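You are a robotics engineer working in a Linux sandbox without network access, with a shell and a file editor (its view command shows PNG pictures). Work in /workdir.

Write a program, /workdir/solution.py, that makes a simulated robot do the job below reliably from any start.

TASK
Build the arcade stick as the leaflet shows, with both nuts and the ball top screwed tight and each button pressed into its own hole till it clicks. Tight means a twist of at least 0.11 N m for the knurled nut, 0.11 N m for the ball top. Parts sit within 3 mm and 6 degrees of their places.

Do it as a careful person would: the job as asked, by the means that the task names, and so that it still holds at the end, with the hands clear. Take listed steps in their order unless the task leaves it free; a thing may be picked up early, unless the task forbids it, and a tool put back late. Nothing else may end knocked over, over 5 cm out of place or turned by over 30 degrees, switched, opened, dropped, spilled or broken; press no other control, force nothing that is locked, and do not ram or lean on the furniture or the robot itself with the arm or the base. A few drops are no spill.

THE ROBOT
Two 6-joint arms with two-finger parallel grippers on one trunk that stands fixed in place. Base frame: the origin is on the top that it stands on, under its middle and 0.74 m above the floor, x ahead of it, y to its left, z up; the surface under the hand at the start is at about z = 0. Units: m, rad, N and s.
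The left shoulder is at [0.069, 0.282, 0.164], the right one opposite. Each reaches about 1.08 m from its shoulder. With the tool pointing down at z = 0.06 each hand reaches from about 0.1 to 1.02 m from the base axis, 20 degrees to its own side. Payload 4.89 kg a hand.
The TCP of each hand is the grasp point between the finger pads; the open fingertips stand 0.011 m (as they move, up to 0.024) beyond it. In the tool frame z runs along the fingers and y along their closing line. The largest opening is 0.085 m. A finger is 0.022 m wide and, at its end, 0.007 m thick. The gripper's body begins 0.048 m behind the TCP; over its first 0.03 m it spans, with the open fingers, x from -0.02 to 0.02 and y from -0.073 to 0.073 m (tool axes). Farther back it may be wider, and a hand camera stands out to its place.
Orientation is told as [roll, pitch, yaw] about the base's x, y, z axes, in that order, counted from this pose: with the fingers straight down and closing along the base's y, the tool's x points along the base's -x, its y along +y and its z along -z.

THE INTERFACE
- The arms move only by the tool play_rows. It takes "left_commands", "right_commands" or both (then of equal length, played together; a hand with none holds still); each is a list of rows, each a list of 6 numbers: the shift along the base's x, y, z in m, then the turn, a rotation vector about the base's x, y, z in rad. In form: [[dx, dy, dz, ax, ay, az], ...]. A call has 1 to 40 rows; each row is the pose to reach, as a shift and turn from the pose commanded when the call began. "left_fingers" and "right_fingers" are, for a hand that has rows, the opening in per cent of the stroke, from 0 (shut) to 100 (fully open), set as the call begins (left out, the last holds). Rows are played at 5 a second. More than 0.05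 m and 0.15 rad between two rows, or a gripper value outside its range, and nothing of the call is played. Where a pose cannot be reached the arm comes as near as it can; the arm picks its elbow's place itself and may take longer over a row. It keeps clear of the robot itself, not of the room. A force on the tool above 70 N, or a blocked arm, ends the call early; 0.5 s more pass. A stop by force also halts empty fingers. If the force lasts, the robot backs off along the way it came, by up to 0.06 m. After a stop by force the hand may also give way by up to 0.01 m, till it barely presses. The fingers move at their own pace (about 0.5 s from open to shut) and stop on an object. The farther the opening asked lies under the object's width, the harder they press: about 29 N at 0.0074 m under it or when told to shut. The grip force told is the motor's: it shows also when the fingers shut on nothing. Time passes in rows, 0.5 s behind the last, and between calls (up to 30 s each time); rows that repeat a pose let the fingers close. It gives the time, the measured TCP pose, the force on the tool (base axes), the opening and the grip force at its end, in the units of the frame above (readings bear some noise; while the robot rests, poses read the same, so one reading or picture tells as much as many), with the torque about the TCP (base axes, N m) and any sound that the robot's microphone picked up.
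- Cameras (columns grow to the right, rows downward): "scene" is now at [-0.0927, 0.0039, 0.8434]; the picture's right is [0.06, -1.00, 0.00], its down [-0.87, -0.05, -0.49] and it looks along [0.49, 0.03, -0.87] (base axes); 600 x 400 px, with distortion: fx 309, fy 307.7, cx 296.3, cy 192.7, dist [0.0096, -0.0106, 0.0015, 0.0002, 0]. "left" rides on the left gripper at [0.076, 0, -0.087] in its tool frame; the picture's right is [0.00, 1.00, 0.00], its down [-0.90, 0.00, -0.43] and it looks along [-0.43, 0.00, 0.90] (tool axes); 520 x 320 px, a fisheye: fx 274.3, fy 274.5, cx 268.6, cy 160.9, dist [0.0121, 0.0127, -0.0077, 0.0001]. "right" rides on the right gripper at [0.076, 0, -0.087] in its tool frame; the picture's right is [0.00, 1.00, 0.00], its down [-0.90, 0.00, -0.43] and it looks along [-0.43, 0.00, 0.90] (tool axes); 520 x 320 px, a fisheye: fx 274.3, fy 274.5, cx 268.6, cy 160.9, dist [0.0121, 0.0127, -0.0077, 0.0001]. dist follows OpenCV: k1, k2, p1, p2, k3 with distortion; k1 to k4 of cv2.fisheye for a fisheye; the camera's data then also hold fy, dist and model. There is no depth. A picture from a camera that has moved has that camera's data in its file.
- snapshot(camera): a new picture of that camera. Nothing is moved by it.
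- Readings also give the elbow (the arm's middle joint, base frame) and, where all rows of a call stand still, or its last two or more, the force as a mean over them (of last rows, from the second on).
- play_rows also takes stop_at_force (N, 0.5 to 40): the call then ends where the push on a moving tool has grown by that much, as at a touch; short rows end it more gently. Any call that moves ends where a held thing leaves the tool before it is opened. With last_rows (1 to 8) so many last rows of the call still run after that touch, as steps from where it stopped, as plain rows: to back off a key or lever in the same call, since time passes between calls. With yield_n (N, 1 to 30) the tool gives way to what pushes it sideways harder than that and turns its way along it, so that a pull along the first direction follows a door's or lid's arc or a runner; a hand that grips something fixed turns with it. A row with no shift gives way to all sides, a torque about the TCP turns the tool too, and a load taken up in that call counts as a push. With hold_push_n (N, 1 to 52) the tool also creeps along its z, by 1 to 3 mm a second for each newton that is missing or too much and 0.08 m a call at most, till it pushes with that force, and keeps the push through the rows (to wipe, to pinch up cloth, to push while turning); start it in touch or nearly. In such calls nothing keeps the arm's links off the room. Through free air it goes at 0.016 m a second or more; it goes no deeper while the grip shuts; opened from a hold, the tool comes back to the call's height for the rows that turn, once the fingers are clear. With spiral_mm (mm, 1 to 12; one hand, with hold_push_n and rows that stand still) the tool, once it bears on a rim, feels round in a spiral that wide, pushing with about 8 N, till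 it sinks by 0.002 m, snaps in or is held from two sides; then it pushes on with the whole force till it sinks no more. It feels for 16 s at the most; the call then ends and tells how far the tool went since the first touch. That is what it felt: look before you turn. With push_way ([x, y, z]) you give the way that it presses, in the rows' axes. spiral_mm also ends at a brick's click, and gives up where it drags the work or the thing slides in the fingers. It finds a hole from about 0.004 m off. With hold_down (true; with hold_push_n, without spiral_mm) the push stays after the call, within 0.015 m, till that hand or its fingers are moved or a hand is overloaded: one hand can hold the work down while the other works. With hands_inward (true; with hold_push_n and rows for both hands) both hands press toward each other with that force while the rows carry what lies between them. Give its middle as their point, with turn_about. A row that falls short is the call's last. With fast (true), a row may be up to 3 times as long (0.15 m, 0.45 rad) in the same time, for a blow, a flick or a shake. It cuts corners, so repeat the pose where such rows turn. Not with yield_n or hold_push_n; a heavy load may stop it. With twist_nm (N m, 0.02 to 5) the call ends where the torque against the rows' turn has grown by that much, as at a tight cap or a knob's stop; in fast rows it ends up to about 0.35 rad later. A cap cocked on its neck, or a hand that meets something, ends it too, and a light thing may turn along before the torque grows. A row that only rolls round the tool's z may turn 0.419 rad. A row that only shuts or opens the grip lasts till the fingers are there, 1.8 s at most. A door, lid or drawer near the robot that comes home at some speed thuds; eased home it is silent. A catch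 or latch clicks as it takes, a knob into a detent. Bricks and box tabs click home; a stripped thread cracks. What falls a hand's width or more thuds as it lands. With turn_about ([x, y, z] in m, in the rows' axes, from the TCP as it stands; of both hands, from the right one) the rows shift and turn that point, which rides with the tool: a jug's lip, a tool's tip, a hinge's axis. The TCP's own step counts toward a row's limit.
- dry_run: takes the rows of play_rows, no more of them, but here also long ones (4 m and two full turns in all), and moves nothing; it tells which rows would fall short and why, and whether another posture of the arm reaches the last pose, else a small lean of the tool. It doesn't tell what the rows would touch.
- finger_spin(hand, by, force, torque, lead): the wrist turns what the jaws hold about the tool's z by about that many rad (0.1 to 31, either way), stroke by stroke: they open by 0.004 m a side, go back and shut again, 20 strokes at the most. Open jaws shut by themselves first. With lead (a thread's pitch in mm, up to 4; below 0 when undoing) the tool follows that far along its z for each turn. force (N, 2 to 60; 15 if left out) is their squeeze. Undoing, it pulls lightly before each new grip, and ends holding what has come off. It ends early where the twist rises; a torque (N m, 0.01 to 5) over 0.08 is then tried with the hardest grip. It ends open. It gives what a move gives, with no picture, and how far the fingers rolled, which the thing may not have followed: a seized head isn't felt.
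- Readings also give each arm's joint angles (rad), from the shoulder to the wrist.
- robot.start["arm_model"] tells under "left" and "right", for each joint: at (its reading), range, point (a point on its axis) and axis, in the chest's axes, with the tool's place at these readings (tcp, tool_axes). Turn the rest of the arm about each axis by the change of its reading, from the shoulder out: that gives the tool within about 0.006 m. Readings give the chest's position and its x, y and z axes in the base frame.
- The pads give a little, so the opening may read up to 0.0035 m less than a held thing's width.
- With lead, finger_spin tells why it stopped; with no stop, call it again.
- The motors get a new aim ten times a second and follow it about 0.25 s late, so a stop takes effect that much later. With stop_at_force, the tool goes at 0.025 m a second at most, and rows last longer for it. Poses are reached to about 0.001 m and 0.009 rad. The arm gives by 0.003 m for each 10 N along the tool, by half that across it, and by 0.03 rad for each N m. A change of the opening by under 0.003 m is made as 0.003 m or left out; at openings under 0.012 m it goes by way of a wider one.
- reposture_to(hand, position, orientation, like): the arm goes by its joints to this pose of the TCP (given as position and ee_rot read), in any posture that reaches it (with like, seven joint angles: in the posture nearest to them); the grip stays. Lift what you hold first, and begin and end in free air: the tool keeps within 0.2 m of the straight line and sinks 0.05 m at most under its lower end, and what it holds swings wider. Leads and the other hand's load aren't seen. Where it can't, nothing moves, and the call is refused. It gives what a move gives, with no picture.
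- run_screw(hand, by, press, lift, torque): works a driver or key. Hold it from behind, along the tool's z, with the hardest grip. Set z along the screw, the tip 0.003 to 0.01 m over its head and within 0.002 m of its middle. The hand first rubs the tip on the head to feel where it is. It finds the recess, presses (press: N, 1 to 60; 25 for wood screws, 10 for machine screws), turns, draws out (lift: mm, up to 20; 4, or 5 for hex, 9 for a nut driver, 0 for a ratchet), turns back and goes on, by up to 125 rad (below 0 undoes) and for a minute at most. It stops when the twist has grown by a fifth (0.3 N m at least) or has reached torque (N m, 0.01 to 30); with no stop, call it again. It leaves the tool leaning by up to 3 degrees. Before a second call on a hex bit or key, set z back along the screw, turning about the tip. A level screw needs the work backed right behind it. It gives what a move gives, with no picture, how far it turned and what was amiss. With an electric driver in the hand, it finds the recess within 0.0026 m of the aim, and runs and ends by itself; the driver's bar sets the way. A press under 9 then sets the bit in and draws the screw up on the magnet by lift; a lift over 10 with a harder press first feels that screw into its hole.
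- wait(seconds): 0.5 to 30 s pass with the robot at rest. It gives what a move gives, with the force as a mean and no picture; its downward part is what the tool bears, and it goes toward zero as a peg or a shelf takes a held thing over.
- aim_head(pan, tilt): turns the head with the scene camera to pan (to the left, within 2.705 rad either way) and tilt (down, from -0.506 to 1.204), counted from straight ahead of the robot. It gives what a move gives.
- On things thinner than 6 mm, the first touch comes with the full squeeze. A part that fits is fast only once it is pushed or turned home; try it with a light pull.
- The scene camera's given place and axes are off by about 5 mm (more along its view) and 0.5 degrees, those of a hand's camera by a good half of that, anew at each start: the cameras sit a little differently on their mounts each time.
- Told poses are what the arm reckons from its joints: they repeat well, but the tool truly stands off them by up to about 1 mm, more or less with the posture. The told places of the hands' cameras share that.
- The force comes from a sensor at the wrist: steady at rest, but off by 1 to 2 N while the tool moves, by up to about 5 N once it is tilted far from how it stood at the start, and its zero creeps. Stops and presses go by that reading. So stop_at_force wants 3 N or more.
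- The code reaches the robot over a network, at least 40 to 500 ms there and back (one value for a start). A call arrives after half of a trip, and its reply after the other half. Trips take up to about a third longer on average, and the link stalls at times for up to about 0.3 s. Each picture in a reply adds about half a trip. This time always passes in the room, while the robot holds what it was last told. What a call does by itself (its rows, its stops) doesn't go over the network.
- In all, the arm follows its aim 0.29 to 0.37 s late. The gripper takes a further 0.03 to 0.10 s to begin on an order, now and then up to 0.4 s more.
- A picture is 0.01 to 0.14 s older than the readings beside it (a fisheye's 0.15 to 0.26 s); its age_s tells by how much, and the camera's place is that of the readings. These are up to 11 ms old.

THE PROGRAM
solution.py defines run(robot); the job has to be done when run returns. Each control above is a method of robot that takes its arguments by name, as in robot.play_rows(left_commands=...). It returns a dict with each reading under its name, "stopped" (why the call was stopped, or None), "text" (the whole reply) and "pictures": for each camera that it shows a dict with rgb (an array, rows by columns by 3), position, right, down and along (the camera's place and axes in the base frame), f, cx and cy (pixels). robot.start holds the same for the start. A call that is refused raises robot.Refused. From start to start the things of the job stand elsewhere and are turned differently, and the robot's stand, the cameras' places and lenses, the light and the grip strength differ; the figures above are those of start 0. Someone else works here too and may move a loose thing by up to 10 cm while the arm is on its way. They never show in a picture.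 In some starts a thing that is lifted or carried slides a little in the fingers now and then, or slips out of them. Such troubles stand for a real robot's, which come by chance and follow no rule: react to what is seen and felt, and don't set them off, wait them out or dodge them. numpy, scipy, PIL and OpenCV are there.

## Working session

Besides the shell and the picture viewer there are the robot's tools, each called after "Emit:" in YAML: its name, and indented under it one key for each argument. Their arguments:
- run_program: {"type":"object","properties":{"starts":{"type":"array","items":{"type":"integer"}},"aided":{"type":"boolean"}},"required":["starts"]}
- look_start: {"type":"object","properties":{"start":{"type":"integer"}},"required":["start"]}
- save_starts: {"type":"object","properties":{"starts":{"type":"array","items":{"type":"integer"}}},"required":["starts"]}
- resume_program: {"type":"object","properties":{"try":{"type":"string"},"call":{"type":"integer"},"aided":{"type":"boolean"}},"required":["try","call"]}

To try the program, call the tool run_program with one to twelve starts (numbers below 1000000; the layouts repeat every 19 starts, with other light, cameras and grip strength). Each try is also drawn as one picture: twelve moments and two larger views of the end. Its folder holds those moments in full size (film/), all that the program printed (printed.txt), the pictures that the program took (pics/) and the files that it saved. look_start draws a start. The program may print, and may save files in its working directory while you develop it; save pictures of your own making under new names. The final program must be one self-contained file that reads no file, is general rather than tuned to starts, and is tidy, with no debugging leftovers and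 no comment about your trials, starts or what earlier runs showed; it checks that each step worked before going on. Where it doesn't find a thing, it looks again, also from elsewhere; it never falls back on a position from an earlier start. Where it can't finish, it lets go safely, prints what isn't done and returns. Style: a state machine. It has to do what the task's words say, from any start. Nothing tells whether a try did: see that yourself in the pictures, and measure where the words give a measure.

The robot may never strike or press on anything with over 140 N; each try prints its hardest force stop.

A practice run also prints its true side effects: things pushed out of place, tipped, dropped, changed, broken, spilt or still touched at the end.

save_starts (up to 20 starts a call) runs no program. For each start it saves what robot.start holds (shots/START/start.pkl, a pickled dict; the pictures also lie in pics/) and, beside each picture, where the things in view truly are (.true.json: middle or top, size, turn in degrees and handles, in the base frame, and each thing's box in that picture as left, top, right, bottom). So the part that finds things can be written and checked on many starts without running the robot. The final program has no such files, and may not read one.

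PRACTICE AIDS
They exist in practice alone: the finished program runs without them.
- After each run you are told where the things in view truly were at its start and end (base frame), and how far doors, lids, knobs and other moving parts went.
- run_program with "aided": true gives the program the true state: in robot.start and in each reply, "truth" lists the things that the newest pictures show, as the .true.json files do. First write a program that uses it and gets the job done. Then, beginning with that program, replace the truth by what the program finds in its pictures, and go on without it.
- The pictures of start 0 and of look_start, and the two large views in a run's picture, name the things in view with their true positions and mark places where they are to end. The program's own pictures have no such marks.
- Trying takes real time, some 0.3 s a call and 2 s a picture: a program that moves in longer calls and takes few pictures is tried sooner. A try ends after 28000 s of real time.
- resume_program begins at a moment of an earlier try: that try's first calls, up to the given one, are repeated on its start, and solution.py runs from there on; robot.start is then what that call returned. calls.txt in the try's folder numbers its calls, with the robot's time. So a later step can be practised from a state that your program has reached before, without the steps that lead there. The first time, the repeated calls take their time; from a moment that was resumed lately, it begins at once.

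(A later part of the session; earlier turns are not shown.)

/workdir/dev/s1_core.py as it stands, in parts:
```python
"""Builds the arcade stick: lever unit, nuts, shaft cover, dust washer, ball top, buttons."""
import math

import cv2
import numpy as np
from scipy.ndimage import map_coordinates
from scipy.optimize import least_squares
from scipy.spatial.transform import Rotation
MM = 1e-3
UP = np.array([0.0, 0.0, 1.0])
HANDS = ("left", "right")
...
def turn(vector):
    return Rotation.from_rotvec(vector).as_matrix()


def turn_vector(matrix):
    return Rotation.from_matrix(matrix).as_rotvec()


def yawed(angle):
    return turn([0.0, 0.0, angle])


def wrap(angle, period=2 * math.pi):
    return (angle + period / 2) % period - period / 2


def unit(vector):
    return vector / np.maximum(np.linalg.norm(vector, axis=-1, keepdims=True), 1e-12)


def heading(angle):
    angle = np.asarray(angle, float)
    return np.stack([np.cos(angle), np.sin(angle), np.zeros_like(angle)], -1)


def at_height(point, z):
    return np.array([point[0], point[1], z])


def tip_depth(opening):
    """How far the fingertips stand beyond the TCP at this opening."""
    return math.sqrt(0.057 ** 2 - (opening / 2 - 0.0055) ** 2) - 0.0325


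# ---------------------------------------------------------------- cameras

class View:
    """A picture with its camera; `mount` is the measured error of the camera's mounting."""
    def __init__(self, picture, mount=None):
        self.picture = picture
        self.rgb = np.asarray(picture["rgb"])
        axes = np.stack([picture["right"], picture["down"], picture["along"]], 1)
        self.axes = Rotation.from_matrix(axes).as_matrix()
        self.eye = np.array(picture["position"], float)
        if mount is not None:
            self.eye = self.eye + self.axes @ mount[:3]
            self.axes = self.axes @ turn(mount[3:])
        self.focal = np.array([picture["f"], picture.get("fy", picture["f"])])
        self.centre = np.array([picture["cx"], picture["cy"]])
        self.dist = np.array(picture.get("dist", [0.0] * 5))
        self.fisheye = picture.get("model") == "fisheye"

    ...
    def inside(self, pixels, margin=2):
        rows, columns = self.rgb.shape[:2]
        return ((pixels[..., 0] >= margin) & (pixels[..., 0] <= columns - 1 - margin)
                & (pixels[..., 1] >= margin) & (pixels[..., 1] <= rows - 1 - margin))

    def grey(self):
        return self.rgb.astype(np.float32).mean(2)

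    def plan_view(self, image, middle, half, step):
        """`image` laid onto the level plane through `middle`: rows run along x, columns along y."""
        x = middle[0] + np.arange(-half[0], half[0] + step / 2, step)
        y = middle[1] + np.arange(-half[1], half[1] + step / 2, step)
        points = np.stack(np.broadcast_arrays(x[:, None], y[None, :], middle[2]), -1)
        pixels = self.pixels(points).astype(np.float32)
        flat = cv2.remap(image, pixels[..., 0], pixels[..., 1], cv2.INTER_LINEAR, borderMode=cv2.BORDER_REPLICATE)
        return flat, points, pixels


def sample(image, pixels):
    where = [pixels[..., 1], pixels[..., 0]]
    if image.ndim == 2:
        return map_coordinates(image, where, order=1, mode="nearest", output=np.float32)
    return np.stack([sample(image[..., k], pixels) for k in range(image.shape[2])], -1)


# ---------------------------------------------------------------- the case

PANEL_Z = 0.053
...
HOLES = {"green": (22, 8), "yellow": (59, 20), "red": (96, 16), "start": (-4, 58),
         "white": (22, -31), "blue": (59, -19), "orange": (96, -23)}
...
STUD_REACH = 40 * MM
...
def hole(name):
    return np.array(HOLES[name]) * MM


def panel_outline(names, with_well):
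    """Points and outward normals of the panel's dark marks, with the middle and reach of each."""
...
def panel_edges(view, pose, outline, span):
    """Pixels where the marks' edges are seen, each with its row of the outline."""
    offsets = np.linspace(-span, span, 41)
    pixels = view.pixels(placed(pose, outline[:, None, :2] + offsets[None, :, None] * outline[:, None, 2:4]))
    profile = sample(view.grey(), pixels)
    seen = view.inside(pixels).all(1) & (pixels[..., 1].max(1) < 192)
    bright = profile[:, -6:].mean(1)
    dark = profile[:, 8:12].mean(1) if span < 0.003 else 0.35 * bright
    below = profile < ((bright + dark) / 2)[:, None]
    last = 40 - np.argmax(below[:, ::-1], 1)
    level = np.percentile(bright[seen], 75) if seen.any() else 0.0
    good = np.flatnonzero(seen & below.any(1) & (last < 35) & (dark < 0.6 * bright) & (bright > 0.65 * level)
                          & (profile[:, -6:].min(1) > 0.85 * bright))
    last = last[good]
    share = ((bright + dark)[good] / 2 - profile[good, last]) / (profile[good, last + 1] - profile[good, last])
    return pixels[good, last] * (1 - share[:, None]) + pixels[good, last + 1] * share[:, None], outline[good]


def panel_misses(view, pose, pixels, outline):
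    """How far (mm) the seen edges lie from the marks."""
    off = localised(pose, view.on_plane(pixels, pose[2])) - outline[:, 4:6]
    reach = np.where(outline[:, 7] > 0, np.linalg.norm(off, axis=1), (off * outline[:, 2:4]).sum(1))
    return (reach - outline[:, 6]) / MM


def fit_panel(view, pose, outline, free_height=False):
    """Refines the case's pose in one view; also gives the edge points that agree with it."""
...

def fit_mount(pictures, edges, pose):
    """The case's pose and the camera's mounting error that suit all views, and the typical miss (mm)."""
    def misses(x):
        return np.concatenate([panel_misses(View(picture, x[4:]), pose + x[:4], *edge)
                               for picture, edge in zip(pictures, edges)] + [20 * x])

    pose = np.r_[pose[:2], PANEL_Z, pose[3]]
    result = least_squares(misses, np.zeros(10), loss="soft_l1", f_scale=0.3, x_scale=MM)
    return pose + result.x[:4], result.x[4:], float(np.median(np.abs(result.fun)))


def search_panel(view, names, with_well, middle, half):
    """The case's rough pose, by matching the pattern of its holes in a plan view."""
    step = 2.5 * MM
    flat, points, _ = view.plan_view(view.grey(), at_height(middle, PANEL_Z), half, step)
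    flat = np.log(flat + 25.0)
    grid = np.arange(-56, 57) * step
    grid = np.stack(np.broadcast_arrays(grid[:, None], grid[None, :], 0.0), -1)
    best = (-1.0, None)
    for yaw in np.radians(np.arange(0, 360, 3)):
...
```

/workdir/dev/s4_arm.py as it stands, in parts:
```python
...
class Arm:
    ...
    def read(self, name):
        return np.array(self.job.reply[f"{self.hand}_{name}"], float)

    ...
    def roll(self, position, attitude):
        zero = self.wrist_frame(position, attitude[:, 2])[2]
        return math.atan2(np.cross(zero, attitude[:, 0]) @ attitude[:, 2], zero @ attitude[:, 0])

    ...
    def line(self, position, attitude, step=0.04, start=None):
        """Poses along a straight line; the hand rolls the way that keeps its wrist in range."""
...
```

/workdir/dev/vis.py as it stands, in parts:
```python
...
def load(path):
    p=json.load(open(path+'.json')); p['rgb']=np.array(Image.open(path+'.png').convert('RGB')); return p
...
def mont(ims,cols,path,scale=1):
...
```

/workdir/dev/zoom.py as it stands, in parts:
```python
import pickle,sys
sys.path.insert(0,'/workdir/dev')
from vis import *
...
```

View /workdir/tmp/a.png

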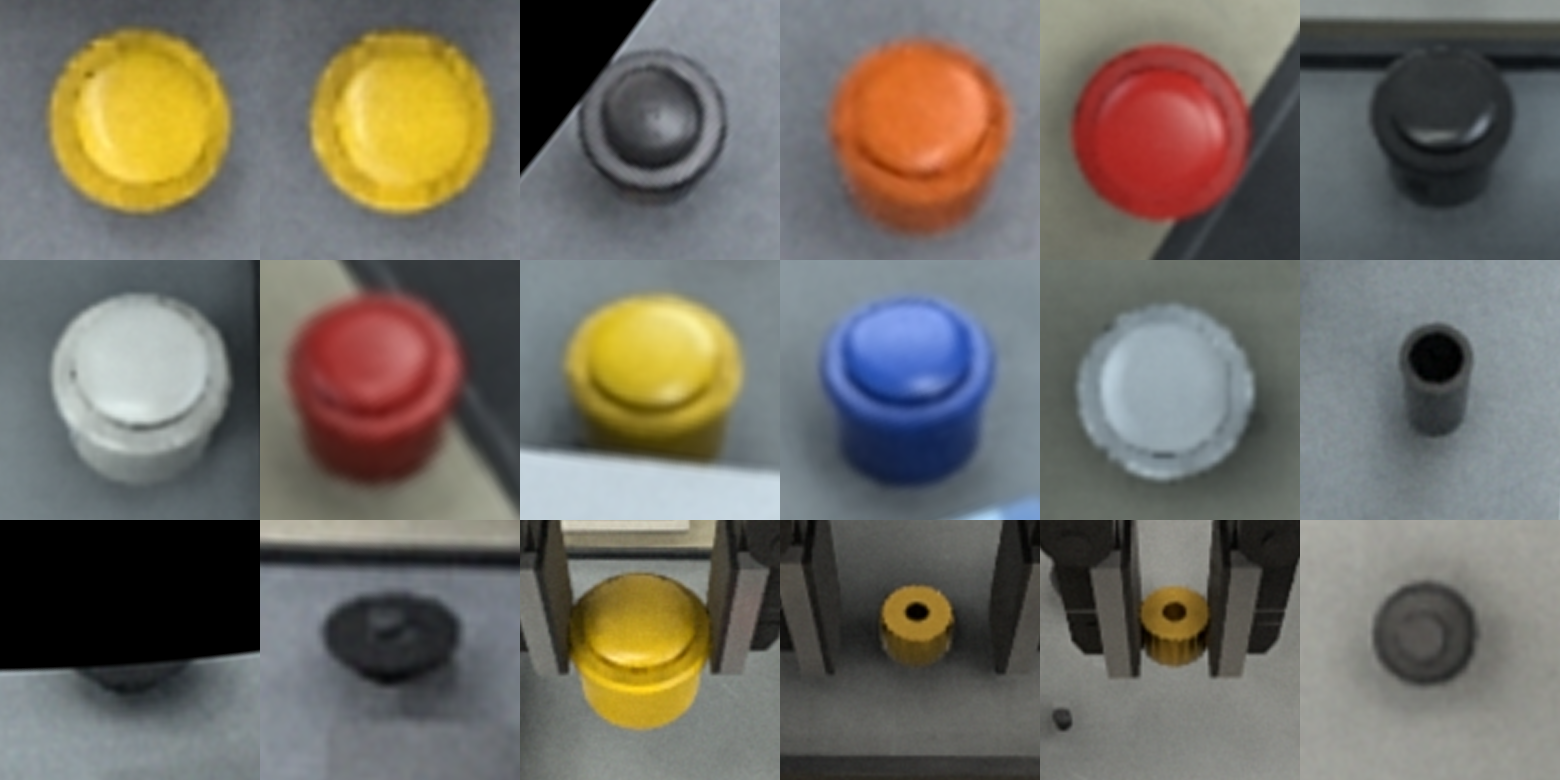

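```bash
cd /workdir
python3 - <<'E'
s=open('dev/s1_core.py').read()
s=s.replace('''        self.rgb = np.asarray(picture["rgb"])
''','''        self.rgb = np.asarray(picture["rgb"], np.float32)
        self.free = np.ones(self.rgb.shape[:2], np.uint8)
''')
s=s.replace('''    def grey(self):
        return self.rgb.astype(np.float32).mean(2)
''','''    def shows(self, pixels):
        """Whether the pixels are in the picture and not on the fingers."""
        return self.inside(pixels) & (sample(self.free, pixels) > 0.99)

    def mask(self, points):
        cv2.fillConvexPoly(self.free, cv2.convexHull(self.pixels(points).round().astype(np.int32)), 0)

    def grey(self):
        return self.rgb.mean(2)
''')
s=s.replace("seen = view.inside(pixels).all(1) & (pixels[..., 1].max(1) < 192)","seen = view.shows(pixels).all(1)")
s=s.replace('''def tip_depth(opening):''','''def upright_axes(axis):
    """Axes whose third one is `axis`, by the shortest turn from the base's."""
    pivot = np.cross(UP, axis)
    return turn((unit(pivot) if pivot.any() else np.eye(3)[0]) * angle_between(UP, axis))


def angle_between(first, second):
    return np.arccos(np.clip((first * second).sum(-1), -1.0, 1.0))


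def tip_depth(opening):''')
s=s.replace('''# ---------------------------------------------------------------- cameras
''','''def finger_points(opening, side):
    """Points on the faces of one finger and its links, from the TCP in the hand's axes."""
    levels = ((0, 11, 7), (6, 11, 13), (14, 11, 13), (24, 11, 13), (36, 11, 15), (42, 14, 36), (56, 19, 38))
    return np.array([(x * half * MM, side * (opening / 2 + y * thickness * MM), rise * MM - tip_depth(opening))
                     for rise, half, thickness in levels for x in (-1, 0, 1) for y in (0, 0.5, 1)])


# ---------------------------------------------------------------- cameras
''')
s=s.replace("import math\n","import math\nfrom collections import namedtuple\n")
open('dev/s1_core.py','w').write(s)
E
cat > dev/s2_parts.py <<'E'


# ---------------------------------------------------------------- parts and how they look

Sighting = namedtuple("Sighting", "kind middle axes score")

# Per colour: the mix of red, green and blue in which its edges are sought, and its hues (degrees).
COLOURS = {"red": ((1, -0.5, -0.5), (-14, 9)), "orange": ((1, -0.2, -0.8), (11, 32)),
           "yellow": ((0.5, 0.5, -1), (36, 64)), "brass": ((0.6, 0.4, -1), (28, 64)),
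           "green": ((-0.7, 1, -0.3), (105, 158)), "teal": ((-1, 0.5, 0.5), (163, 198)),
           "blue": ((-0.6, -0.4, 1), (208, 245)), "white": ((0.2, 0.2, 0.6), None),
           "black": ((-0.33, -0.33, -0.33), None), "grey": ((0.33, 0.33, 0.33), None)}


def tint(rgb, colour):
    """How much each pixel is of this colour: 0 to 1 for a hue, a logarithm for black and white."""
    mix, hues = COLOURS[colour]
    if hues is None:
        return np.sign(mix[0]) * np.log(rgb @ np.abs(mix).astype(np.float32) + 15)
    hue, saturation, value = cv2.split(cv2.cvtColor(rgb, cv2.COLOR_RGB2HSV))
    within = (hues[1] - hues[0]) / 2 - np.abs(wrap(hue - sum(hues) / 2, 360))
    return np.clip(within / 4 + 0.5, 0, 1) * np.clip((saturation * value / (value + 12) - 0.28) / 0.15, 0, 1)


def loop_outline(view, points, order, keep=True, count=48):
    """Evenly spread points of a closed line, with their outward normals in the picture."""
    pixels, following = view.pixels(points), np.roll(order, -1)
    sides = pixels[following] - pixels[order]
    lengths = np.linalg.norm(sides, axis=1) * keep + 1e-9
    marks = (np.arange(count) + 0.5) / count * lengths.sum()
    side = np.searchsorted(lengths.cumsum(), marks)
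    share = ((lengths.cumsum()[side] - marks) / lengths[side])[:, None]
    normals = unit(sides[side, ::-1] * [1, -1])
    normals *= np.sign(((pixels[order[side]] - pixels.mean(0)) * normals).sum())
    return points[order[side]] * share + points[following[side]] * (1 - share), normals


def circle(radius, z, count=40):
    return radius * heading(np.arange(count) * 2 * math.pi / count) + z * UP


def rectangle(half_x, half_y, z):
    """Points along a rectangle, and for each whether the side that begins there is clear of the corners."""
    corners = np.array([[half_x, half_y, z], [-half_x, half_y, z], [-half_x, -half_y, z], [half_x, -half_y, z]])
    points = np.vstack([np.linspace(a + 0.006 * unit(b - a), b - 0.006 * unit(b - a), 16)
                        for a, b in zip(corners, np.roll(corners, -1, 0))])
    return points, np.arange(64) % 16 < 15


class Round:
    """A kind of round part. `steps` are its cylinders (radius, from, to) in mm over its foot."""

    ends_differ = True

    def __init__(self, name, colour, steps, width, hold):
        self.name, self.colour, self.width = name, colour, width * MM
        steps = np.array(steps) * MM
        self.radius, self.height = steps[:, 0].max(), steps[:, 2].max()
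        self.foot = self.height / 2
        self.hold = hold * MM - self.foot
        self.ends_differ = len(steps) > 1
        self.points = np.vstack([circle(step[0], z - self.foot) for step in steps for z in step[1:]])
        self.steps = np.arange(len(self.points)) // 80

    def rest(self, axis):
        """How high the middle lies over the floor."""
        return self.foot if abs(axis[2]) > 0.7 else self.radius

    def outline(self, view, middle, axes):
        points = middle + self.points @ axes.T
        order = cv2.convexHull(view.pixels(points).astype(np.float32), returnPoints=False)[:, 0]
        points, normals = loop_outline(view, points, order, self.steps[order] == self.steps[np.roll(order, -1)])
        return points, normals, np.ones(len(points))


class Ball(Round):
    """The ball top; it stands on a small flat around its threaded hole."""

    def __init__(self):
        super().__init__("ball top", "red", [(17.5, 0, 30)], 34.2, 5)
        self.height = 32.5 * MM
        self.points = np.vstack([circle(self.radius * math.cos(a), self.radius * math.sin(a))
                                 for a in np.linspace(-1.5, 1.5, 21)])
        self.steps = np.zeros(len(self.points))

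    def rest(self, axis):
        return self.foot if axis[2] > 0.9 else 17 * MM


class Lever:
    """The lever unit; its middle is that of its plate's top, and the plate's holes lie along its y."""

    name, colour, width, hold, foot, radius, height = "lever unit", "grey", 0.009, 0.003, 0.0315, 0.057, 0.073
    half = np.array([28.0, 50.0]) * MM
    points = np.vstack([rectangle(*half, 0.0)[0][::4], rectangle(0.022, 0.022, -foot)[0][::8]])

    def rest(self, axis):
        return self.foot

    def outline(self, view, middle, axes):
        points, keep = rectangle(*self.half, 0.0)
        loops = [loop_outline(view, middle + points @ axes.T, np.arange(64), keep)]
        for reach in (-STUD_REACH, STUD_REACH):
            points = middle + (circle(3 * MM, 0.0) + [0.0, reach, 0.0]) @ axes.T
            loops.append(loop_outline(view, points, np.arange(40), count=12))
        return (*(np.vstack(part) for part in zip(*loops)), np.r_[np.zeros(48), -np.ones(24)])


class Tray:
    """The tray, seen by the inner edge of its dark rim; its long side lies along its y."""

    colour, half, floor, rim, rim_width = "grey", np.array([0.150, 0.360]), 0.0052, 0.012, 0.006

    def outline(self, view, middle, axes):
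        points, keep = rectangle(*(self.half - self.rim_width), self.floor + 0.002)
        points, normals = loop_outline(view, middle + points @ axes.T, np.arange(64), keep, 160)
        return points, normals, np.ones(160)


TRAY, LEVER, BALL = Tray(), Lever(), Ball()
NUT = Round("knurled nut", "brass", [(5.5, 0, 4), (7.8, 4, 13)], 16, 3)
COVER = Round("shaft cover", "black", [(6, 0, 30)], 13, 17)
WASHER = Round("dust washer", "black", [(18.5, 0, 2)], 36.7, -3.5)
BUTTONS = {name: Round(f"{name} button", name, [(14.7, 0, 19.5), (16.6, 19.5, 22.5), (12, 22.5, 26.5)], 33.3, 17)
           for name in HOLES if name != "start"}
BUTTONS["start"] = Round("start button", "black", [(11.7, 0, 19.5), (13.6, 19.5, 22.5), (9.5, 22.5, 26.5)], 27.3, 17)


def freedom(shift, twist=(0, 0, 0), axes=np.eye(3)):
    """The moves that a fit may make: rows of shift (mm) and twist (degrees) along the given axes."""
    moves = np.kron(np.eye(2), axes.T) * np.r_[np.array(shift) * MM, np.radians(twist)][:, None]
    return moves[moves.any(1)]


def find_edges(view, colour, pixels, normals, signs, span):
    """How far along each normal the edge lies and how clear it is. Sign 0 takes an edge of either sense."""
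    offsets = np.arange(-span - 1.5, span + 1.6, 0.5)
    along = normals[:, ::-1] * [0.6, -0.6]
    lines = pixels[:, None] + offsets[None, :, None] * normals[:, None]
    rgb = sum(sample(view.rgb, lines + k * along[:, None]) for k in (-1, 0, 1)) / 3
    profile = rgb @ np.array(COLOURS[colour][0])
    fall = (profile[:, :-4] - profile[:, 4:]) * np.where(signs == 0, 1.0, signs)[:, None]
    fall = np.where(signs[:, None] == 0, 2.5 * np.abs(fall), fall)
    best = 1 + np.argmax((fall * (1 - 0.4 * (offsets[2:-2] / span) ** 2))[:, 1:-1], 1)
    rows = np.arange(len(best))
    before, peak, after = (fall[rows, best + k] for k in (-1, 0, 1))
    fine = np.clip(0.25 * (before - after) / np.minimum(before - 2 * peak + after, -1e-6), -0.5, 0.5)
    contrast = peak / (rgb[rows, best + 2].max(1) + 20)
    return offsets[best + 2] + fine, np.clip((contrast - 0.04) / 0.10, 0, 1)


def fit(kind, views, middle, axes, moves, spans=(5, 3, 2, 2)):
    """Moves a part's outline onto the edges in the views. The score is the share of it that agrees."""
    total = np.zeros(len(moves))
    for span in spans:
        slopes, misses, weights, shown = [], [], [], []
        for view in views:
            points, normals, signs = kind.outline(view, middle, axes)
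            pixels = view.pixels(points)
            miss, clear = find_edges(view, kind.colour, pixels, normals, signs, span)
            slope = ((view.pixels(points[:, None] + 1e-5 * np.eye(3)) - pixels[:, None]) * normals[:, None]).sum(2) / 1e-5
            slopes.append(np.hstack([slope, np.cross(points - middle, slope)]) @ moves.T)
            shown.append(view.shows(pixels))
            misses.append(miss)
            weights.append(clear * shown[-1])
        slopes, misses, weights, shown = (np.concatenate(part) for part in (slopes, misses, weights, shown))
        step = np.zeros(len(moves))
        for _ in range(5):
            pull = slopes.T * weights / (1 + ((misses - slopes @ step) / (0.3 * span)) ** 2)
            step = np.linalg.solve(pull @ slopes + np.eye(len(moves)), pull @ misses - total)
        total += step
        middle, axes = middle + (step @ moves)[:3], turn((step @ moves)[3:]) @ axes
    agreeing = weights * np.exp(-((misses - slopes @ step) / 0.9) ** 2)
    return Sighting(kind, middle, axes, agreeing.sum() / max(shown.sum(), 0.7 * len(shown)))


def blobs(image, sigma):
    """The strength of round bright spots of about this size (pixels); ridges and edges give none."""
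    smooth = cv2.GaussianBlur(image, (0, 0), sigma)
    xx, yy, xy = (cv2.Sobel(smooth, cv2.CV_32F, *order) / 4 for order in ((2, 0), (0, 2), (1, 1)))
    return -sigma ** 2 * ((xx + yy) / 2 + np.hypot((xx - yy) / 2, xy))


def peaks(image, reach, least, count):
    """Rows and columns of the highest local maxima."""
    rows, columns = np.nonzero((image > least) & (image >= cv2.dilate(image, np.ones((2 * reach + 1,) * 2))))
    best = np.argsort(-image[rows, columns])[:count]
    return list(zip(rows[best], columns[best]))
E
cat > dev/t1.py <<'E'
import sys,pickle,time; sys.path.insert(0,'/workdir/dev')
exec(open('/workdir/dev/s1_core.py').read()+open('/workdir/dev/s2_parts.py').read())
from vis import mont
def mkview(x,mount=None):
    v=View(x['pic'],mount)
    if 'pos' in x:
        for s in (1,-1): v.mask(x['pos']+finger_points(x['w'],s)@x['att'].T)
    return v
def calibrate(d,hand):
    c=[t for t in d[0]['truth'] if 'case' in t['name']][0]; pose=np.r_[c['centre'][:2],PANEL_Z,math.radians(c['yaw'])]
    X=[x for x in d if x['tag']=='cal' and x['hand']==hand]; ol=panel_outline(list(HOLES),True)
    E=[fit_panel(mkview(x),pose,ol,True)[1] for x in X]
    return fit_mount([x['pic'] for x in X],E,pose)
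def draw(v,s,size=None,n=200):
    P,N,_=s.kind.outline(v,s.middle,s.axes); px=v.pixels(P); c=(px.max(0)+px.min(0))/2; r=np.ptp(px,axis=0).max()*0.8
    k=n/(2*r); M=np.array([[k,0,n/2-k*c[0]],[0,k,n/2-k*c[1]]])
    im=cv2.warpAffine(v.rgb*(0.7+0.3*v.free[...,None]),M,(n,n),flags=cv2.INTER_CUBIC).clip(0,255).astype(np.uint8)
    for p in px: cv2.circle(im,tuple(int(round(a)) for a in (p-c)*k+n/2),1,(0,255,255),-1)
    cv2.putText(im,'%.2f'%s.score,(3,14),0,0.5,(255,0,255),2); return im
KIND={'lever':LEVER,'nut':NUT,'cover':COVER,'washer':WASHER,'ball':BALL,**BUTTONS}
def kind_of(t):
    for k,v in KIND.items():
        if k in t['name'].split(): return v
def true_middle(t):
    k=kind_of(t); m=np.array(t['centre'])
    if k is LEVER: m[2]-=0.0045
    if k is BALL and t['tilt']==0: m[2]-=0.0012
    if k in BUTTONS.values(): m[2]-=0.0005
    return m
E
cat > tmp/t.py <<'E'
exec(open('/workdir/dev/t1.py').read())
ims=[]
for s in (11,18):
    d=pickle.load(open(f'runs/008_start{s}/data.pkl','rb'))
    M={h:calibrate(d,h) for h in HANDS}
    print({h:(np.round(M[h][0],4),round(M[h][2],2)) for h in HANDS})
    T={}
    for x in d:
        for t in x['truth']: T[(t['name'],tuple(t['centre']))]=t
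    for t in T.values():
        k=kind_of(t)
        if k is None: continue
        m=true_middle(t); h='left' if m[1]>0 else 'right'
        V=[mkview(x,M[h][1]) for x in d if x.get('hand')==h]
        V=[v for v in V if v.shows(v.pixels(m)) and np.linalg.norm(v.eye-m)<0.26]
        V=sorted(V,key=lambda v:np.linalg.norm(v.eye-m))[:4]
        if not V: continue
        t0=time.time()
        r=fit(k,V,m,yawed(math.radians(t['yaw'])),freedom((5,5,5),(0,0,5*(k is LEVER))))
        print(s,t['name'],len(V),np.round((r.middle-m)/MM,1),round(r.score,2),[round(fit(k,[v],r.middle,r.axes,freedom((.1,.1,.1)),(2,)).score,2) for v in V],'%.0fms'%(1000*(time.time()-t0)))
        ims+= [draw(v,r,n=160) for v in V[:2]]
mont(ims,10,'tmp/a.png')
E
python3 tmp/t.py
```

```text
{'left': (array([ 3.7020e-01,  4.0000e-04,  5.3100e-02, -1.5756e+00]), 0.07), 'right': (array([ 3.6920e-01, -9.0000e-04,  5.2900e-02, -1.5789e+00]), 0.07)}Traceback (most recent call last):
  File "/workdir/tmp/t.py", line 15, in <module>
    V=[v for v in V if v.shows(v.pixels(m)) and np.linalg.norm(v.eye-m)<0.26]
                       ~~~~~~~^^^^^^^^^^^^^
  File "<string>", line 132, in shows
  File "<string>", line 153, in sample
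    raise RuntimeError('input and output rank must be > 0')
RuntimeError: input and output rank must be > 0
```

View /workdir/tmp/a.png

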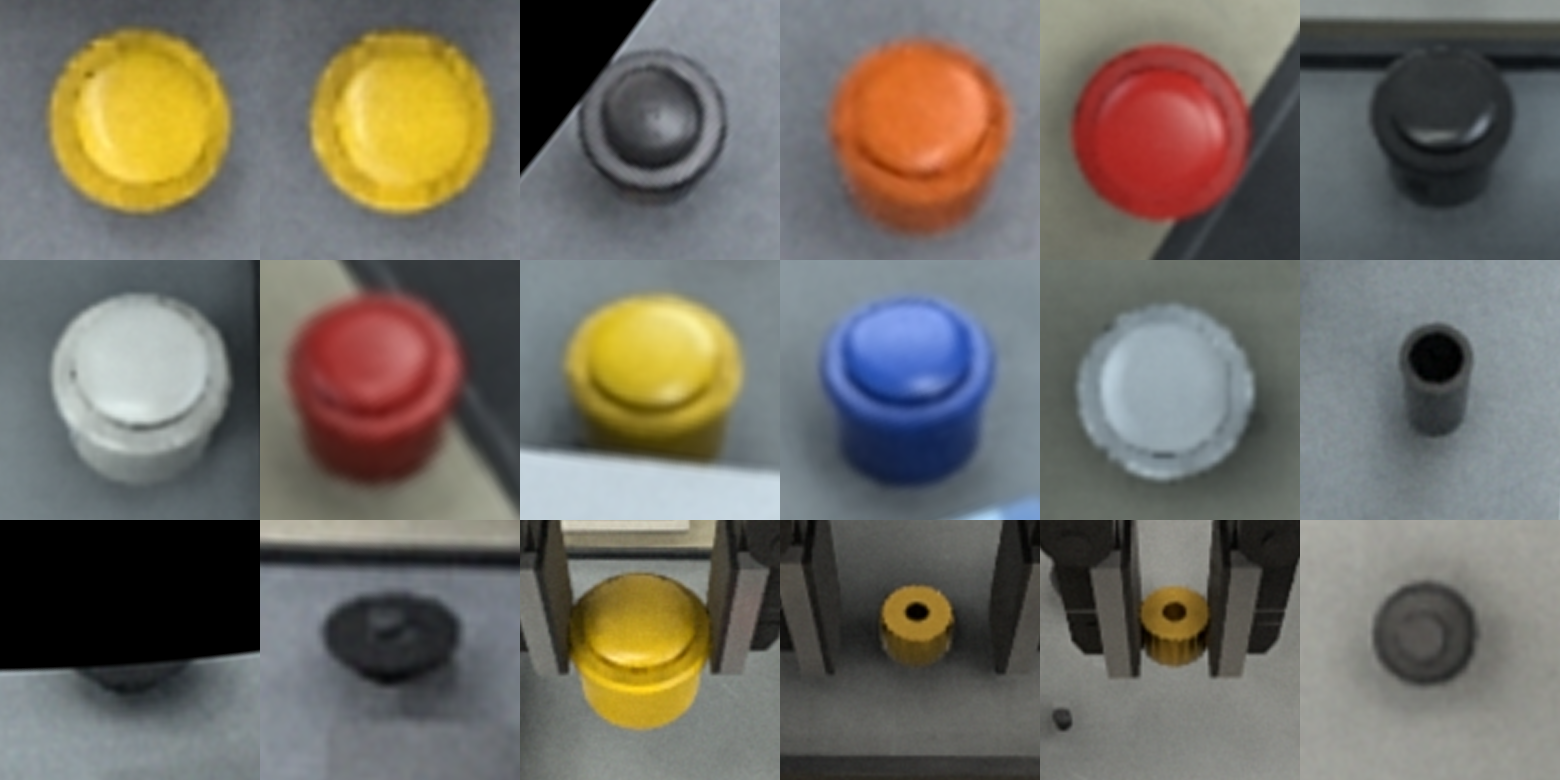

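```bash
cd /workdir; python3 - <<'E'
s=open('dev/s1_core.py').read()
a=s.index("def sample(");b=s.index("# ---------------------------------------------------------------- the case")
s=s[:a]+'''def sample(image, pixels):
    """The image's values at these pixels, interpolated."""
    grid = pixels.reshape(-1, pixels.shape[-2] if pixels.ndim > 1 else 1, 2).astype(np.float32)
    values = cv2.remap(image, grid, None, cv2.INTER_LINEAR, borderMode=cv2.BORDER_REPLICATE)
    return values.reshape(pixels.shape[:-1] + image.shape[2:])


'''+s[b:]
s=s.replace("from scipy.ndimage import map_coordinates\n","")
s=s.replace('''        pixels = self.pixels(points).astype(np.float32)
        flat = cv2.remap(image, pixels[..., 0], pixels[..., 1], cv2.INTER_LINEAR, borderMode=cv2.BORDER_REPLICATE)
        return flat, points, pixels''','''        pixels = self.pixels(points)
        return sample(image, pixels), points, pixels''')
s=s.replace("np.ones(self.rgb.shape[:2], np.uint8)","np.ones(self.rgb.shape[:2], np.float32)")
open('dev/s1_core.py','w').write(s)
E
python3 tmp/t.py
```

```text
{'left': (array([ 3.7020e-01,  4.0000e-04,  5.3200e-02, -1.5755e+00]), 0.07), 'right': (array([ 3.6920e-01, -9.0000e-04,  5.2900e-02, -1.5789e+00]), 0.07)}
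11 lever unit 4 [0.  0.5 1.1] 0.8 [np.float64(0.91), np.float64(0.94), np.float64(0.83), np.float64(0.73)] 19ms
11 shaft cover 4 [-0.   0.7  1.6] 0.7 [np.float64(0.76), np.float64(0.69), np.float64(0.71), np.float64(0.76)] 11ms
11 dust washer 4 [-0.1  0.4  0.7] 0.67 [np.float64(0.29), np.float64(0.78), np.float64(0.72), np.float64(0.73)] 11ms
11 knurled nut 4 [ 0.1  0.5 -1.2] 0.55 [np.float64(0.58), np.float64(0.56), np.float64(0.47), np.float64(0.63)] 11ms
11 knurled nut 1 [-0.9  1.1 -2. ] 0.55 [np.float64(0.55)] 3ms
11 ball top 4 [-0.1  0.2 -0.4] 0.82 [np.float64(0.88), np.float64(0.8), np.float64(0.8), np.float64(0.83)] 14ms
11 small start button 2 [-0.4 -0.6 -2.4] 0.66 [np.float64(0.88), np.float64(0.47)] 6ms
11 green arcade button 1 [ 5.4  0.3 -6.3] 0.9 [np.float64(0.9)] 3ms
11 yellow arcade button 3 [-1.5 -0.   0.4] 0.38 [np.float64(0.45), np.float64(0.36), np.float64(0.32)] 9ms
11 red arcade button 1 [-1.  -0.7 -0.5] 0.98 [np.float64(0.98)] 3ms
11 white arcade button 2 [-0.9 -0.3  0.3] 0.83 [np.float64(0.9), np.float64(0.79)] 6ms
11 blue arcade button 2 [ 0.6  2.6 -2.2] 0.75 [np.float64(0.81), np.float64(0.73)] 6ms
11 orange arcade button 1 [ 1.1  1.3 -3.1] 0.93 [np.float64(0.94)] 3ms
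{'left': (array([ 0.3197, -0.1   ,  0.0512, -1.5785]), 0.08), 'right': (array([ 0.3202, -0.1   ,  0.0538, -1.5756]), 0.08)}
18 lever unit 4 [-0.2  0.3 -1.2] 0.63 [np.float64(0.83), np.float64(0.8), np.float64(0.59), np.float64(0.59)] 18ms
18 shaft cover 4 [ 0.1 -0.5 -0.8] 0.65 [np.float64(0.39), np.float64(0.71), np.float64(0.72), np.float64(0.82)] 10ms
18 dust washer 4 [-0.1  0.4 -1.2] 0.62 [np.float64(0.38), np.float64(0.72), np.float64(0.66), np.float64(0.63)] 10ms
18 knurled nut 4 [ 0.2 -0.  -3.9] 0.57 [np.float64(0.59), np.float64(0.61), np.float64(0.46), np.float64(0.62)] 10ms
18 ball top 4 [-0.1  0.1 -0.9] 0.84 [np.float64(0.83), np.float64(0.84), np.float64(0.86), np.float64(0.88)] 14ms
18 small start button 2 [ 0.8  0.4 -1.4] 0.83 [np.float64(0.88), np.float64(0.82)] 6ms
18 yellow arcade button 2 [-0.2  0.4  2.8] 0.43 [np.float64(0.45), np.float64(0.44)] 6ms
18 red arcade button 2 [0.1 0.7 1.4] 0.62 [np.float64(0.82), np.float64(0.45)] 6ms
18 white arcade button 1 [0.9 0.8 0.2] 0.85 [np.float64(0.85)] 3ms
18 blue arcade button 1 [ 1.7  1.9 -2.6] 0.88 [np.float64(0.88)] 3ms
18 knurled nut 4 [ 0.4  0.3 -3.8] 0.59 [np.float64(0.57), np.float64(0.57), np.float64(0.62), np.float64(0.59)] 11ms
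```

View /workdir/tmp/a.png

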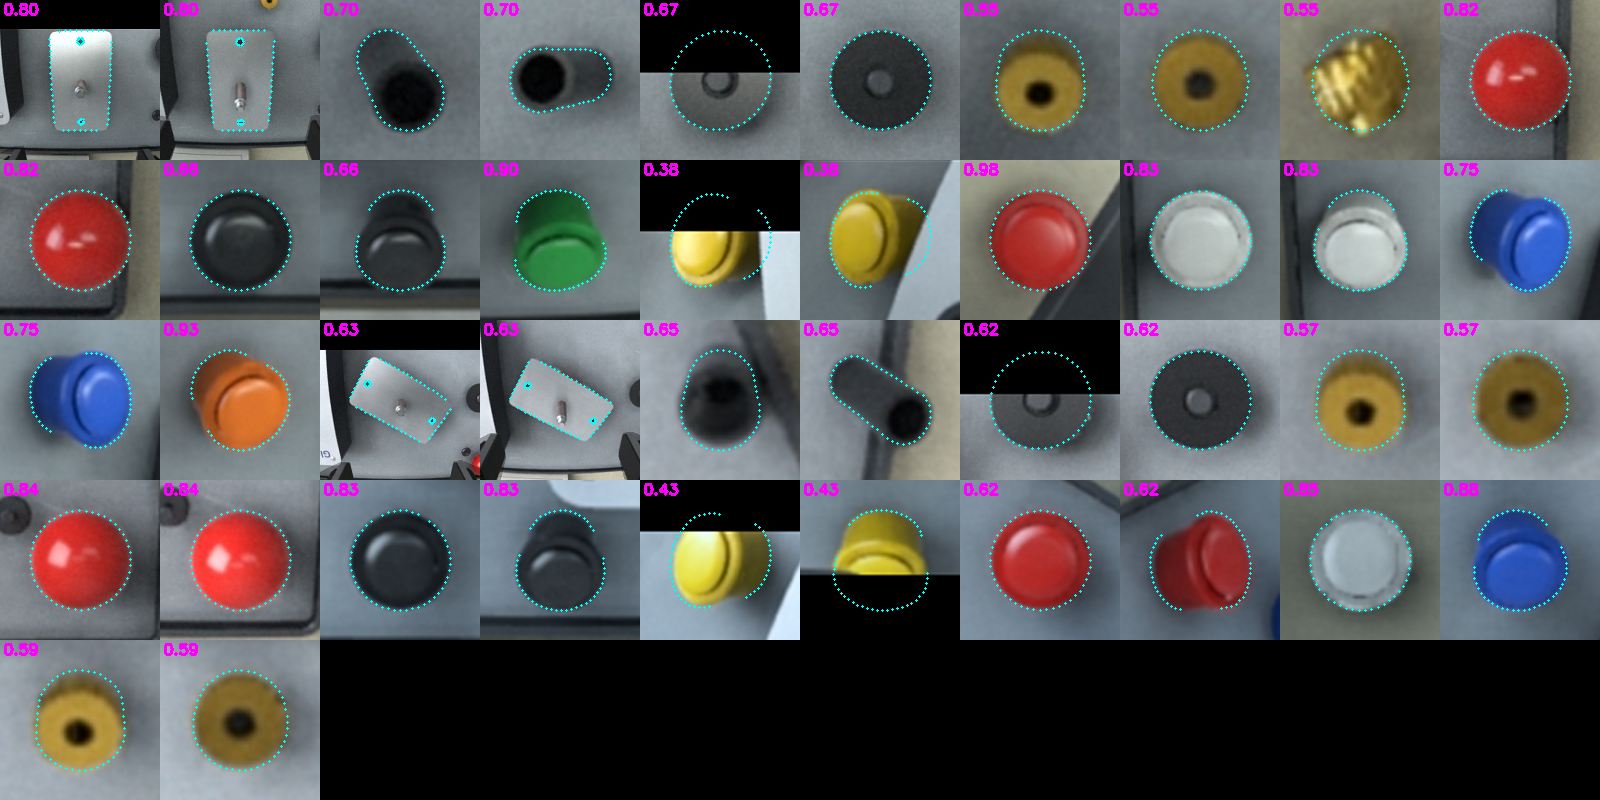

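```bash
cd /workdir; python3 - <<'E'
s=open('dev/s1_core.py').read()
a=s.index("def fit_mount(");b=s.index("def search_panel")
s=s[:a]+'''def fit_mount(pictures, edges, pose):
    """The case's pose and the camera's mounting error that suit all views, and the typical miss (mm)."""
    def shifted(x):
        return np.array([pose[0] + x[0], pose[1] + x[1], PANEL_Z, pose[3] + x[2]])

    def misses(x):
        return np.concatenate([panel_misses(View(picture, x[3:]), shifted(x), *edge)
                               for picture, edge in zip(pictures, edges)] + [20 * x])

    result = least_squares(misses, np.zeros(9), loss="soft_l1", f_scale=0.3, x_scale=MM)
    return shifted(result.x), result.x[3:], float(np.median(np.abs(result.fun)))


'''+s[b:]
open('dev/s1_core.py','w').write(s)
E
cat > tmp/t.py <<'E'
exec(open('/workdir/dev/t1.py').read())
from scipy.optimize import minimize
S={}
for s in (11,18):
    d=pickle.load(open(f'runs/008_start{s}/data.pkl','rb'))
    M={h:calibrate(d,h) for h in HANDS}
    print({h:(np.round(M[h][0],4),round(M[h][2],2)) for h in HANDS})
    T={}
    for x in d:
        for t in x['truth']: T[(t['name'],tuple(t['centre']))]=t
    for t in T.values():
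        k=kind_of(t)
        if k is None: continue
        m=true_middle(t); h='left' if m[1]>0 else 'right'
        V=[mkview(x,M[h][1]) for x in d if x.get('hand')==h]
        V=[v for v in V if v.shows(v.pixels(m)) and v.inside(v.pixels(m),30) and np.linalg.norm(v.eye-m)<0.36]
        V=sorted(V,key=lambda v:np.linalg.norm(v.eye-m))[:5]
        if k is LEVER or k is BALL:
            r=fit(k,V,m,yawed(math.radians(t['yaw'])),freedom((5,5,5),(0,0,5*(k is LEVER)))); print(k.name,r.middle,r.score); continue
        key='button' if k.name.endswith('button') and 'start' not in k.name else k.name
        foot=0.0052 if abs(t['foot_top_z'][0]-0.005)<0.001 else t['foot_top_z'][0]
        ax=np.eye(3)
        if t['tilt']:
            m=np.r_[m[:2],0.0075]; rs=[fit(k,V,m,upright_axes(heading(a)),freedom((5,5,1),(0,0,20))) for a in np.arange(8)*math.pi/4]; print([round(float(r.score),2) for r in rs]); r=max(rs,key=lambda r:r.score); ax=r.axes; print(r.middle,ax[:,2]); foot=None
        if V and 'yellow' not in k.name: S.setdefault(key,[]).append((k.colour,V,m,foot,ax))
def tune(key,mk,x0):
    def f(x):
        tot=0
        for col,V,m,foot,ax in S[key]:
            k=Round('',col,mk(x),0,0); mm=np.r_[m[:2],foot+k.foot if foot is not None else k.radius]
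            for v in V: tot+=fit(k,[v],mm,ax,freedom((3,3,0)),(3,2)).score
        return -tot/sum(len(a[1]) for a in S[key])
    x0=np.array(x0,float); r=minimize(f,x0,method='Nelder-Mead',options=dict(initial_simplex=np.vstack([x0,x0-0.7*np.eye(len(x0))]),maxfev=25*len(x0)+10)); print(key,np.round(r.x,1),round(f(x0),3),round(r.fun,3))
tune('knurled nut',lambda x:[(x[0],0,x[1]),(x[2],x[1],x[3])],[5.5,4,7.8,13])
tune('shaft cover',lambda x:[(x[0],0,x[1])],[6,30])
tune('dust washer',lambda x:[(x[0],0,2)],[18.5])
b=lambda x:[(x[0],0,x[1]),(x[2],x[1],x[3]),(x[4],x[3],x[5])]
tune('button',b,[14.7,19.5,16.6,22.5,12,26.5]); tune('start button',b,[11.7,19.5,13.6,22.5,9.5,26.5])
E
python3 tmp/t.py
```

```text
{'left': (array([ 3.7020e-01,  4.0000e-04,  5.3000e-02, -1.5755e+00]), 0.07), 'right': (array([ 3.6920e-01, -9.0000e-04,  5.3000e-02, -1.5787e+00]), 0.07)}
lever unit [0.419986   0.20043451 0.03758092] 0.8008097961423073
[0.46, 0.45, 0.41, 0.47, 0.58, 0.47, 0.45, 0.45]
[0.19541009 0.31470368 0.006833  ] [-9.83804193e-01  1.79246508e-01  2.22044605e-16]
ball top [0.47694504 0.34211427 0.02135931] 0.7980652454585244
{'left': (array([ 0.3198, -0.1001,  0.053 , -1.58  ]), 0.16), 'right': (array([ 0.3201, -0.1   ,  0.053 , -1.5765]), 0.1)}
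lever unit [0.33443678 0.10123651 0.03717464] 0.6114476255260168
ball top [0.43002029 0.22603468 0.02040845] 0.7994836200813602
knurled nut [ 4.7  5.   7.5 12.1] -0.551 -0.85
shaft cover [ 6.1 30.6] -0.738 -0.791
dust washer [18.8] -0.732 -0.943
button [13.5 20.3 16.6 22.2 12.4 25.8] -0.731 -0.887
start button [11.  19.9 13.3 22.   9.5 26.5] -0.565 -0.725
```

```bash
cd /workdir
python3 - <<'E'
s=open('dev/s2_parts.py').read()
a=s.index("class Round:");b=s.index("    def rest(self, axis):\n        \"\"\"How high")
s=s[:a]+'''class Round:
    """A kind of round part, in mm: its cylinders (radius, from, to) over its foot, its width between
    the pads, the level at which they hold it and how far the fingertips reach past that."""

    def __init__(self, name, colour, steps, width, level, reach):
        steps = np.array(steps) * MM
        self.name, self.colour, self.ends_differ = name, colour, len(steps) > 1
        self.radius, self.foot = steps[:, 0].max(), steps[:, 2].max() / 2
        self.width, self.level, self.reach = width * MM, level * MM - self.foot, reach * MM
        self.points = np.vstack([circle(step[0], z - self.foot) for step in steps for z in step[1:]])
        self.steps = np.arange(len(self.points)) // 80

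'''+s[b:]
s=s.replace('''        super().__init__("ball top", "red", [(17.5, 0, 30)], 34.2, 5)
        self.height = 32.5 * MM
''','''        super().__init__("ball top", "red", [(17.5, 0, 30)], 34.2, 15, 10)
''')
s=s.replace('''    name, colour, width, hold, foot, radius, height = "lever unit", "grey", 0.009, 0.003, 0.0315, 0.057, 0.073
    half = np.array([28.0, 50.0]) * MM
    points = np.vstack([rectangle(*half, 0.0)[0][::4], rectangle(0.022, 0.022, -foot)[0][::8]])
''','''    name, colour, half = "lever unit", "grey", np.array([0.028, 0.050])
    radius, foot, tip, width, level, reach = 0.030, 0.032, 0.0415, 0.009, 0.015, 0.012
    points = np.vstack([rectangle(*half, 0.0)[0], rectangle(0.022, 0.022, -foot)[0]])
''')
a=s.index("NUT = Round");b=s.index("def freedom")
s=s[:a]+'''NUT = Round("knurled nut", "brass", [(4.7, 0, 5), (7.5, 5, 12.3)], 16, 8.5, 5.5)
COVER = Round("shaft cover", "black", [(6.1, 0, 30.4)], 13, 22, 5)
WASHER = Round("dust washer", "black", [(18.8, 0, 2)], 36.7, 1, 4.5)
BUTTONS = {name: Round(f"{name} button", name, [(13.5, 0, 20.3), (16.6, 20.3, 22.2), (12.4, 22.2, 26)], 33.3, 21, 4)
           for name in HOLES if name != "start"}
BUTTONS["start"] = Round("start button", "black", [(10.8, 0, 20.2), (13.5, 20.2, 22.2), (9.5, 22.2, 26)], 27.3, 21, 4)


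'''+s[b:]
s=s.replace("self.floor + 0.002)","self.floor + 0.002)")
s+='''

def search_tray(view):
    """The tray's pose in a far view, by the dark line of its rim."""
    step = 3 * MM
    flat, points, _ = view.plan_view(view.grey(), [0.4, 0.0, TRAY.rim], (0.45, 0.7), step)
    lines = np.minimum(cv2.morphologyEx(np.log(flat + 15), cv2.MORPH_BLACKHAT, np.ones((7, 7))), 0.5)
    best = (-1.0, None, None)
    for yaw in np.radians(np.arange(-15, 15.1, 1.0)):
        corners = (TRAY.half - TRAY.rim_width / 2) * [[1, 1], [-1, 1], [-1, -1], [1, -1]] @ yawed(yaw)[:2, :2].T
        pattern = np.zeros((171, 281), np.float32)
        cv2.polylines(pattern, [(corners[:, ::-1] / step + [140, 85]).round().astype(np.int32)], True, 1.0)
        score = cv2.matchTemplate(cv2.blur(lines, (2, 2), anchor=(0, 0)), pattern / pattern.sum(), cv2.TM_CCORR)
        row, column = np.unravel_index(score.argmax(), score.shape)
        if score[row, column] > best[0]:
            best = (score[row, column], at_height(points[row + 85, column + 140], 0.0), yawed(yaw))
    return fit(TRAY, [view], best[1], best[2], freedom((5, 5, 0), (0, 0, 2)), (2, 2))


def ball_hole(view, middle):
    """The direction from the ball's middle to its threaded hole, if this view shows it, and how clearly."""
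    toward = unit(view.eye - middle)
    grid = np.arange(-40, 41) * math.radians(2.0)
    turns = np.stack(np.broadcast_arrays(grid[:, None], grid[None, :], 0.0), -1).reshape(-1, 3)
    frames = upright_axes(toward) @ turn(turns[np.linalg.norm(turns, axis=1) < 1.05])

    def redness(radius):
        ring = unit(circle(radius, 17 * MM, 12))
        pixels = view.pixels(middle + 17 * MM * np.einsum("kij,nj->kni", frames, ring))
        rgb = sample(view.rgb, pixels)
        return np.log(rgb[..., 0] + 8), tint(rgb, "red") * view.shows(pixels)

    around, red = redness(5 * MM)
    inner = np.hstack([redness(1 * MM)[0], redness(2.2 * MM)[0]])
    depth = (np.percentile(around, 25, axis=1) - inner.mean(1)) * (red.mean(1) > 0.6)
    best = depth > depth.max() - 0.1 * abs(depth.max()) - 1e-9
    best &= angle_between(frames[:, :, 2], frames[depth.argmax(), :, 2]) < 0.2
    return unit(frames[best, :, 2].mean(0)), float(depth.max())
'''
open('dev/s2_parts.py','w').write(s)
E
cat > tmp/t.py <<'E'
exec(open('/workdir/dev/t1.py').read())
from vis import load
import json
for s in range(19):
    v=View(load(f'shots/{s}/pics/000_scene')); T=json.load(open(f'shots/{s}/pics/000_scene.true.json'))
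    t0=time.time(); r=search_tray(v); t1=time.time()
    lf=np.array([t for t in T if 'leaflet' in t['name']][0]['centre'])-[.255,0,0]; c=[t for t in T if 'case' in t['name']][0]
    sc,p=search_panel(v,list(HOLES),True,r.middle,(0.3,0.4))
    print(s,np.round((r.middle-lf)[:2]/MM,1),round(math.degrees(turn_vector(r.axes)[2]),1),round(r.score,2),'| %.2f'%sc,np.round((p[:2]-c['centre'][:2])/MM),round(wrap(math.degrees(p[3])-c['yaw'],360)),'%.2f %.2f'%(t1-t0,time.time()-t1))
# pegs, rim
for s in (11,18):
    d=pickle.load(open(f'runs/008_start{s}/data.pkl','rb')); m=calibrate(d,'left')[1]
    V=[mkview(x,m) for x in d if x.get('hand')=='left']; r=search_tray(View(d[0]['pic']))
    r=fit(TRAY,V[4:9],r.middle,r.axes,freedom((8,8,0),(0,0,2)),(12,8,5,3,2)); print(r.middle,r.score,turn_vector(r.axes))
    r2=fit(TRAY,V[4:],r.middle,r.axes,freedom((8,8,5),(0,0,2)),(3,2,2)); print(r2.middle,r2.score)
    ims=[]
    for v in (V[7],V[6],V[13],V[11]):
        f=v.plan_view(v.rgb,r.middle+[0.01,0.3,0.008],(0.16,0.08),0.0005)[0].clip(0,255).astype(np.uint8); 
        for k in range(0,641,40): cv2.line(f,(0,k),(8,k),(255,255,0)); cv2.line(f,(156,k),(164,k),(255,255,0))
        for k in range(0,321,40): cv2.line(f,(k,0),(k,8),(255,255,0))
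        ims.append(f)
mont(ims,4,'tmp/a.png')
for s in (12,6,3):
    d=pickle.load(open(f'runs/010_start{s}/data.pkl','rb'))
    for x in d[3:7]:
        v=mkview(x); b=[t for t in x['truth'] if 'ball' in t['name']][0]
        r=fit(BALL,[v],np.array(b['centre']),np.eye(3),freedom((4,4,2)),(8,5,3,2)); t0=time.time(); h,q=ball_hole(v,r.middle)
        print(s,b['tilt'],'%.2f'%r.score,np.round(h,2),'tilt %.0f'%math.degrees(math.acos(-h[2])),'%.2f'%q,'off %.0f'%math.degrees(angle_between(h,unit(v.eye-r.middle))),'%.2fs'%(time.time()-t0))
E
python3 tmp/t.py
```

```text
Traceback (most recent call last):
  File "/workdir/tmp/t.py", line 7, in <module>
    lf=np.array([t for t in T if 'leaflet' in t['name']][0]['centre'])-[.255,0,0]; c=[t for t in T if 'case' in t['name']][0]
                                              ~^^^^^^^^
TypeError: string indices must be integers, not 'str'
```

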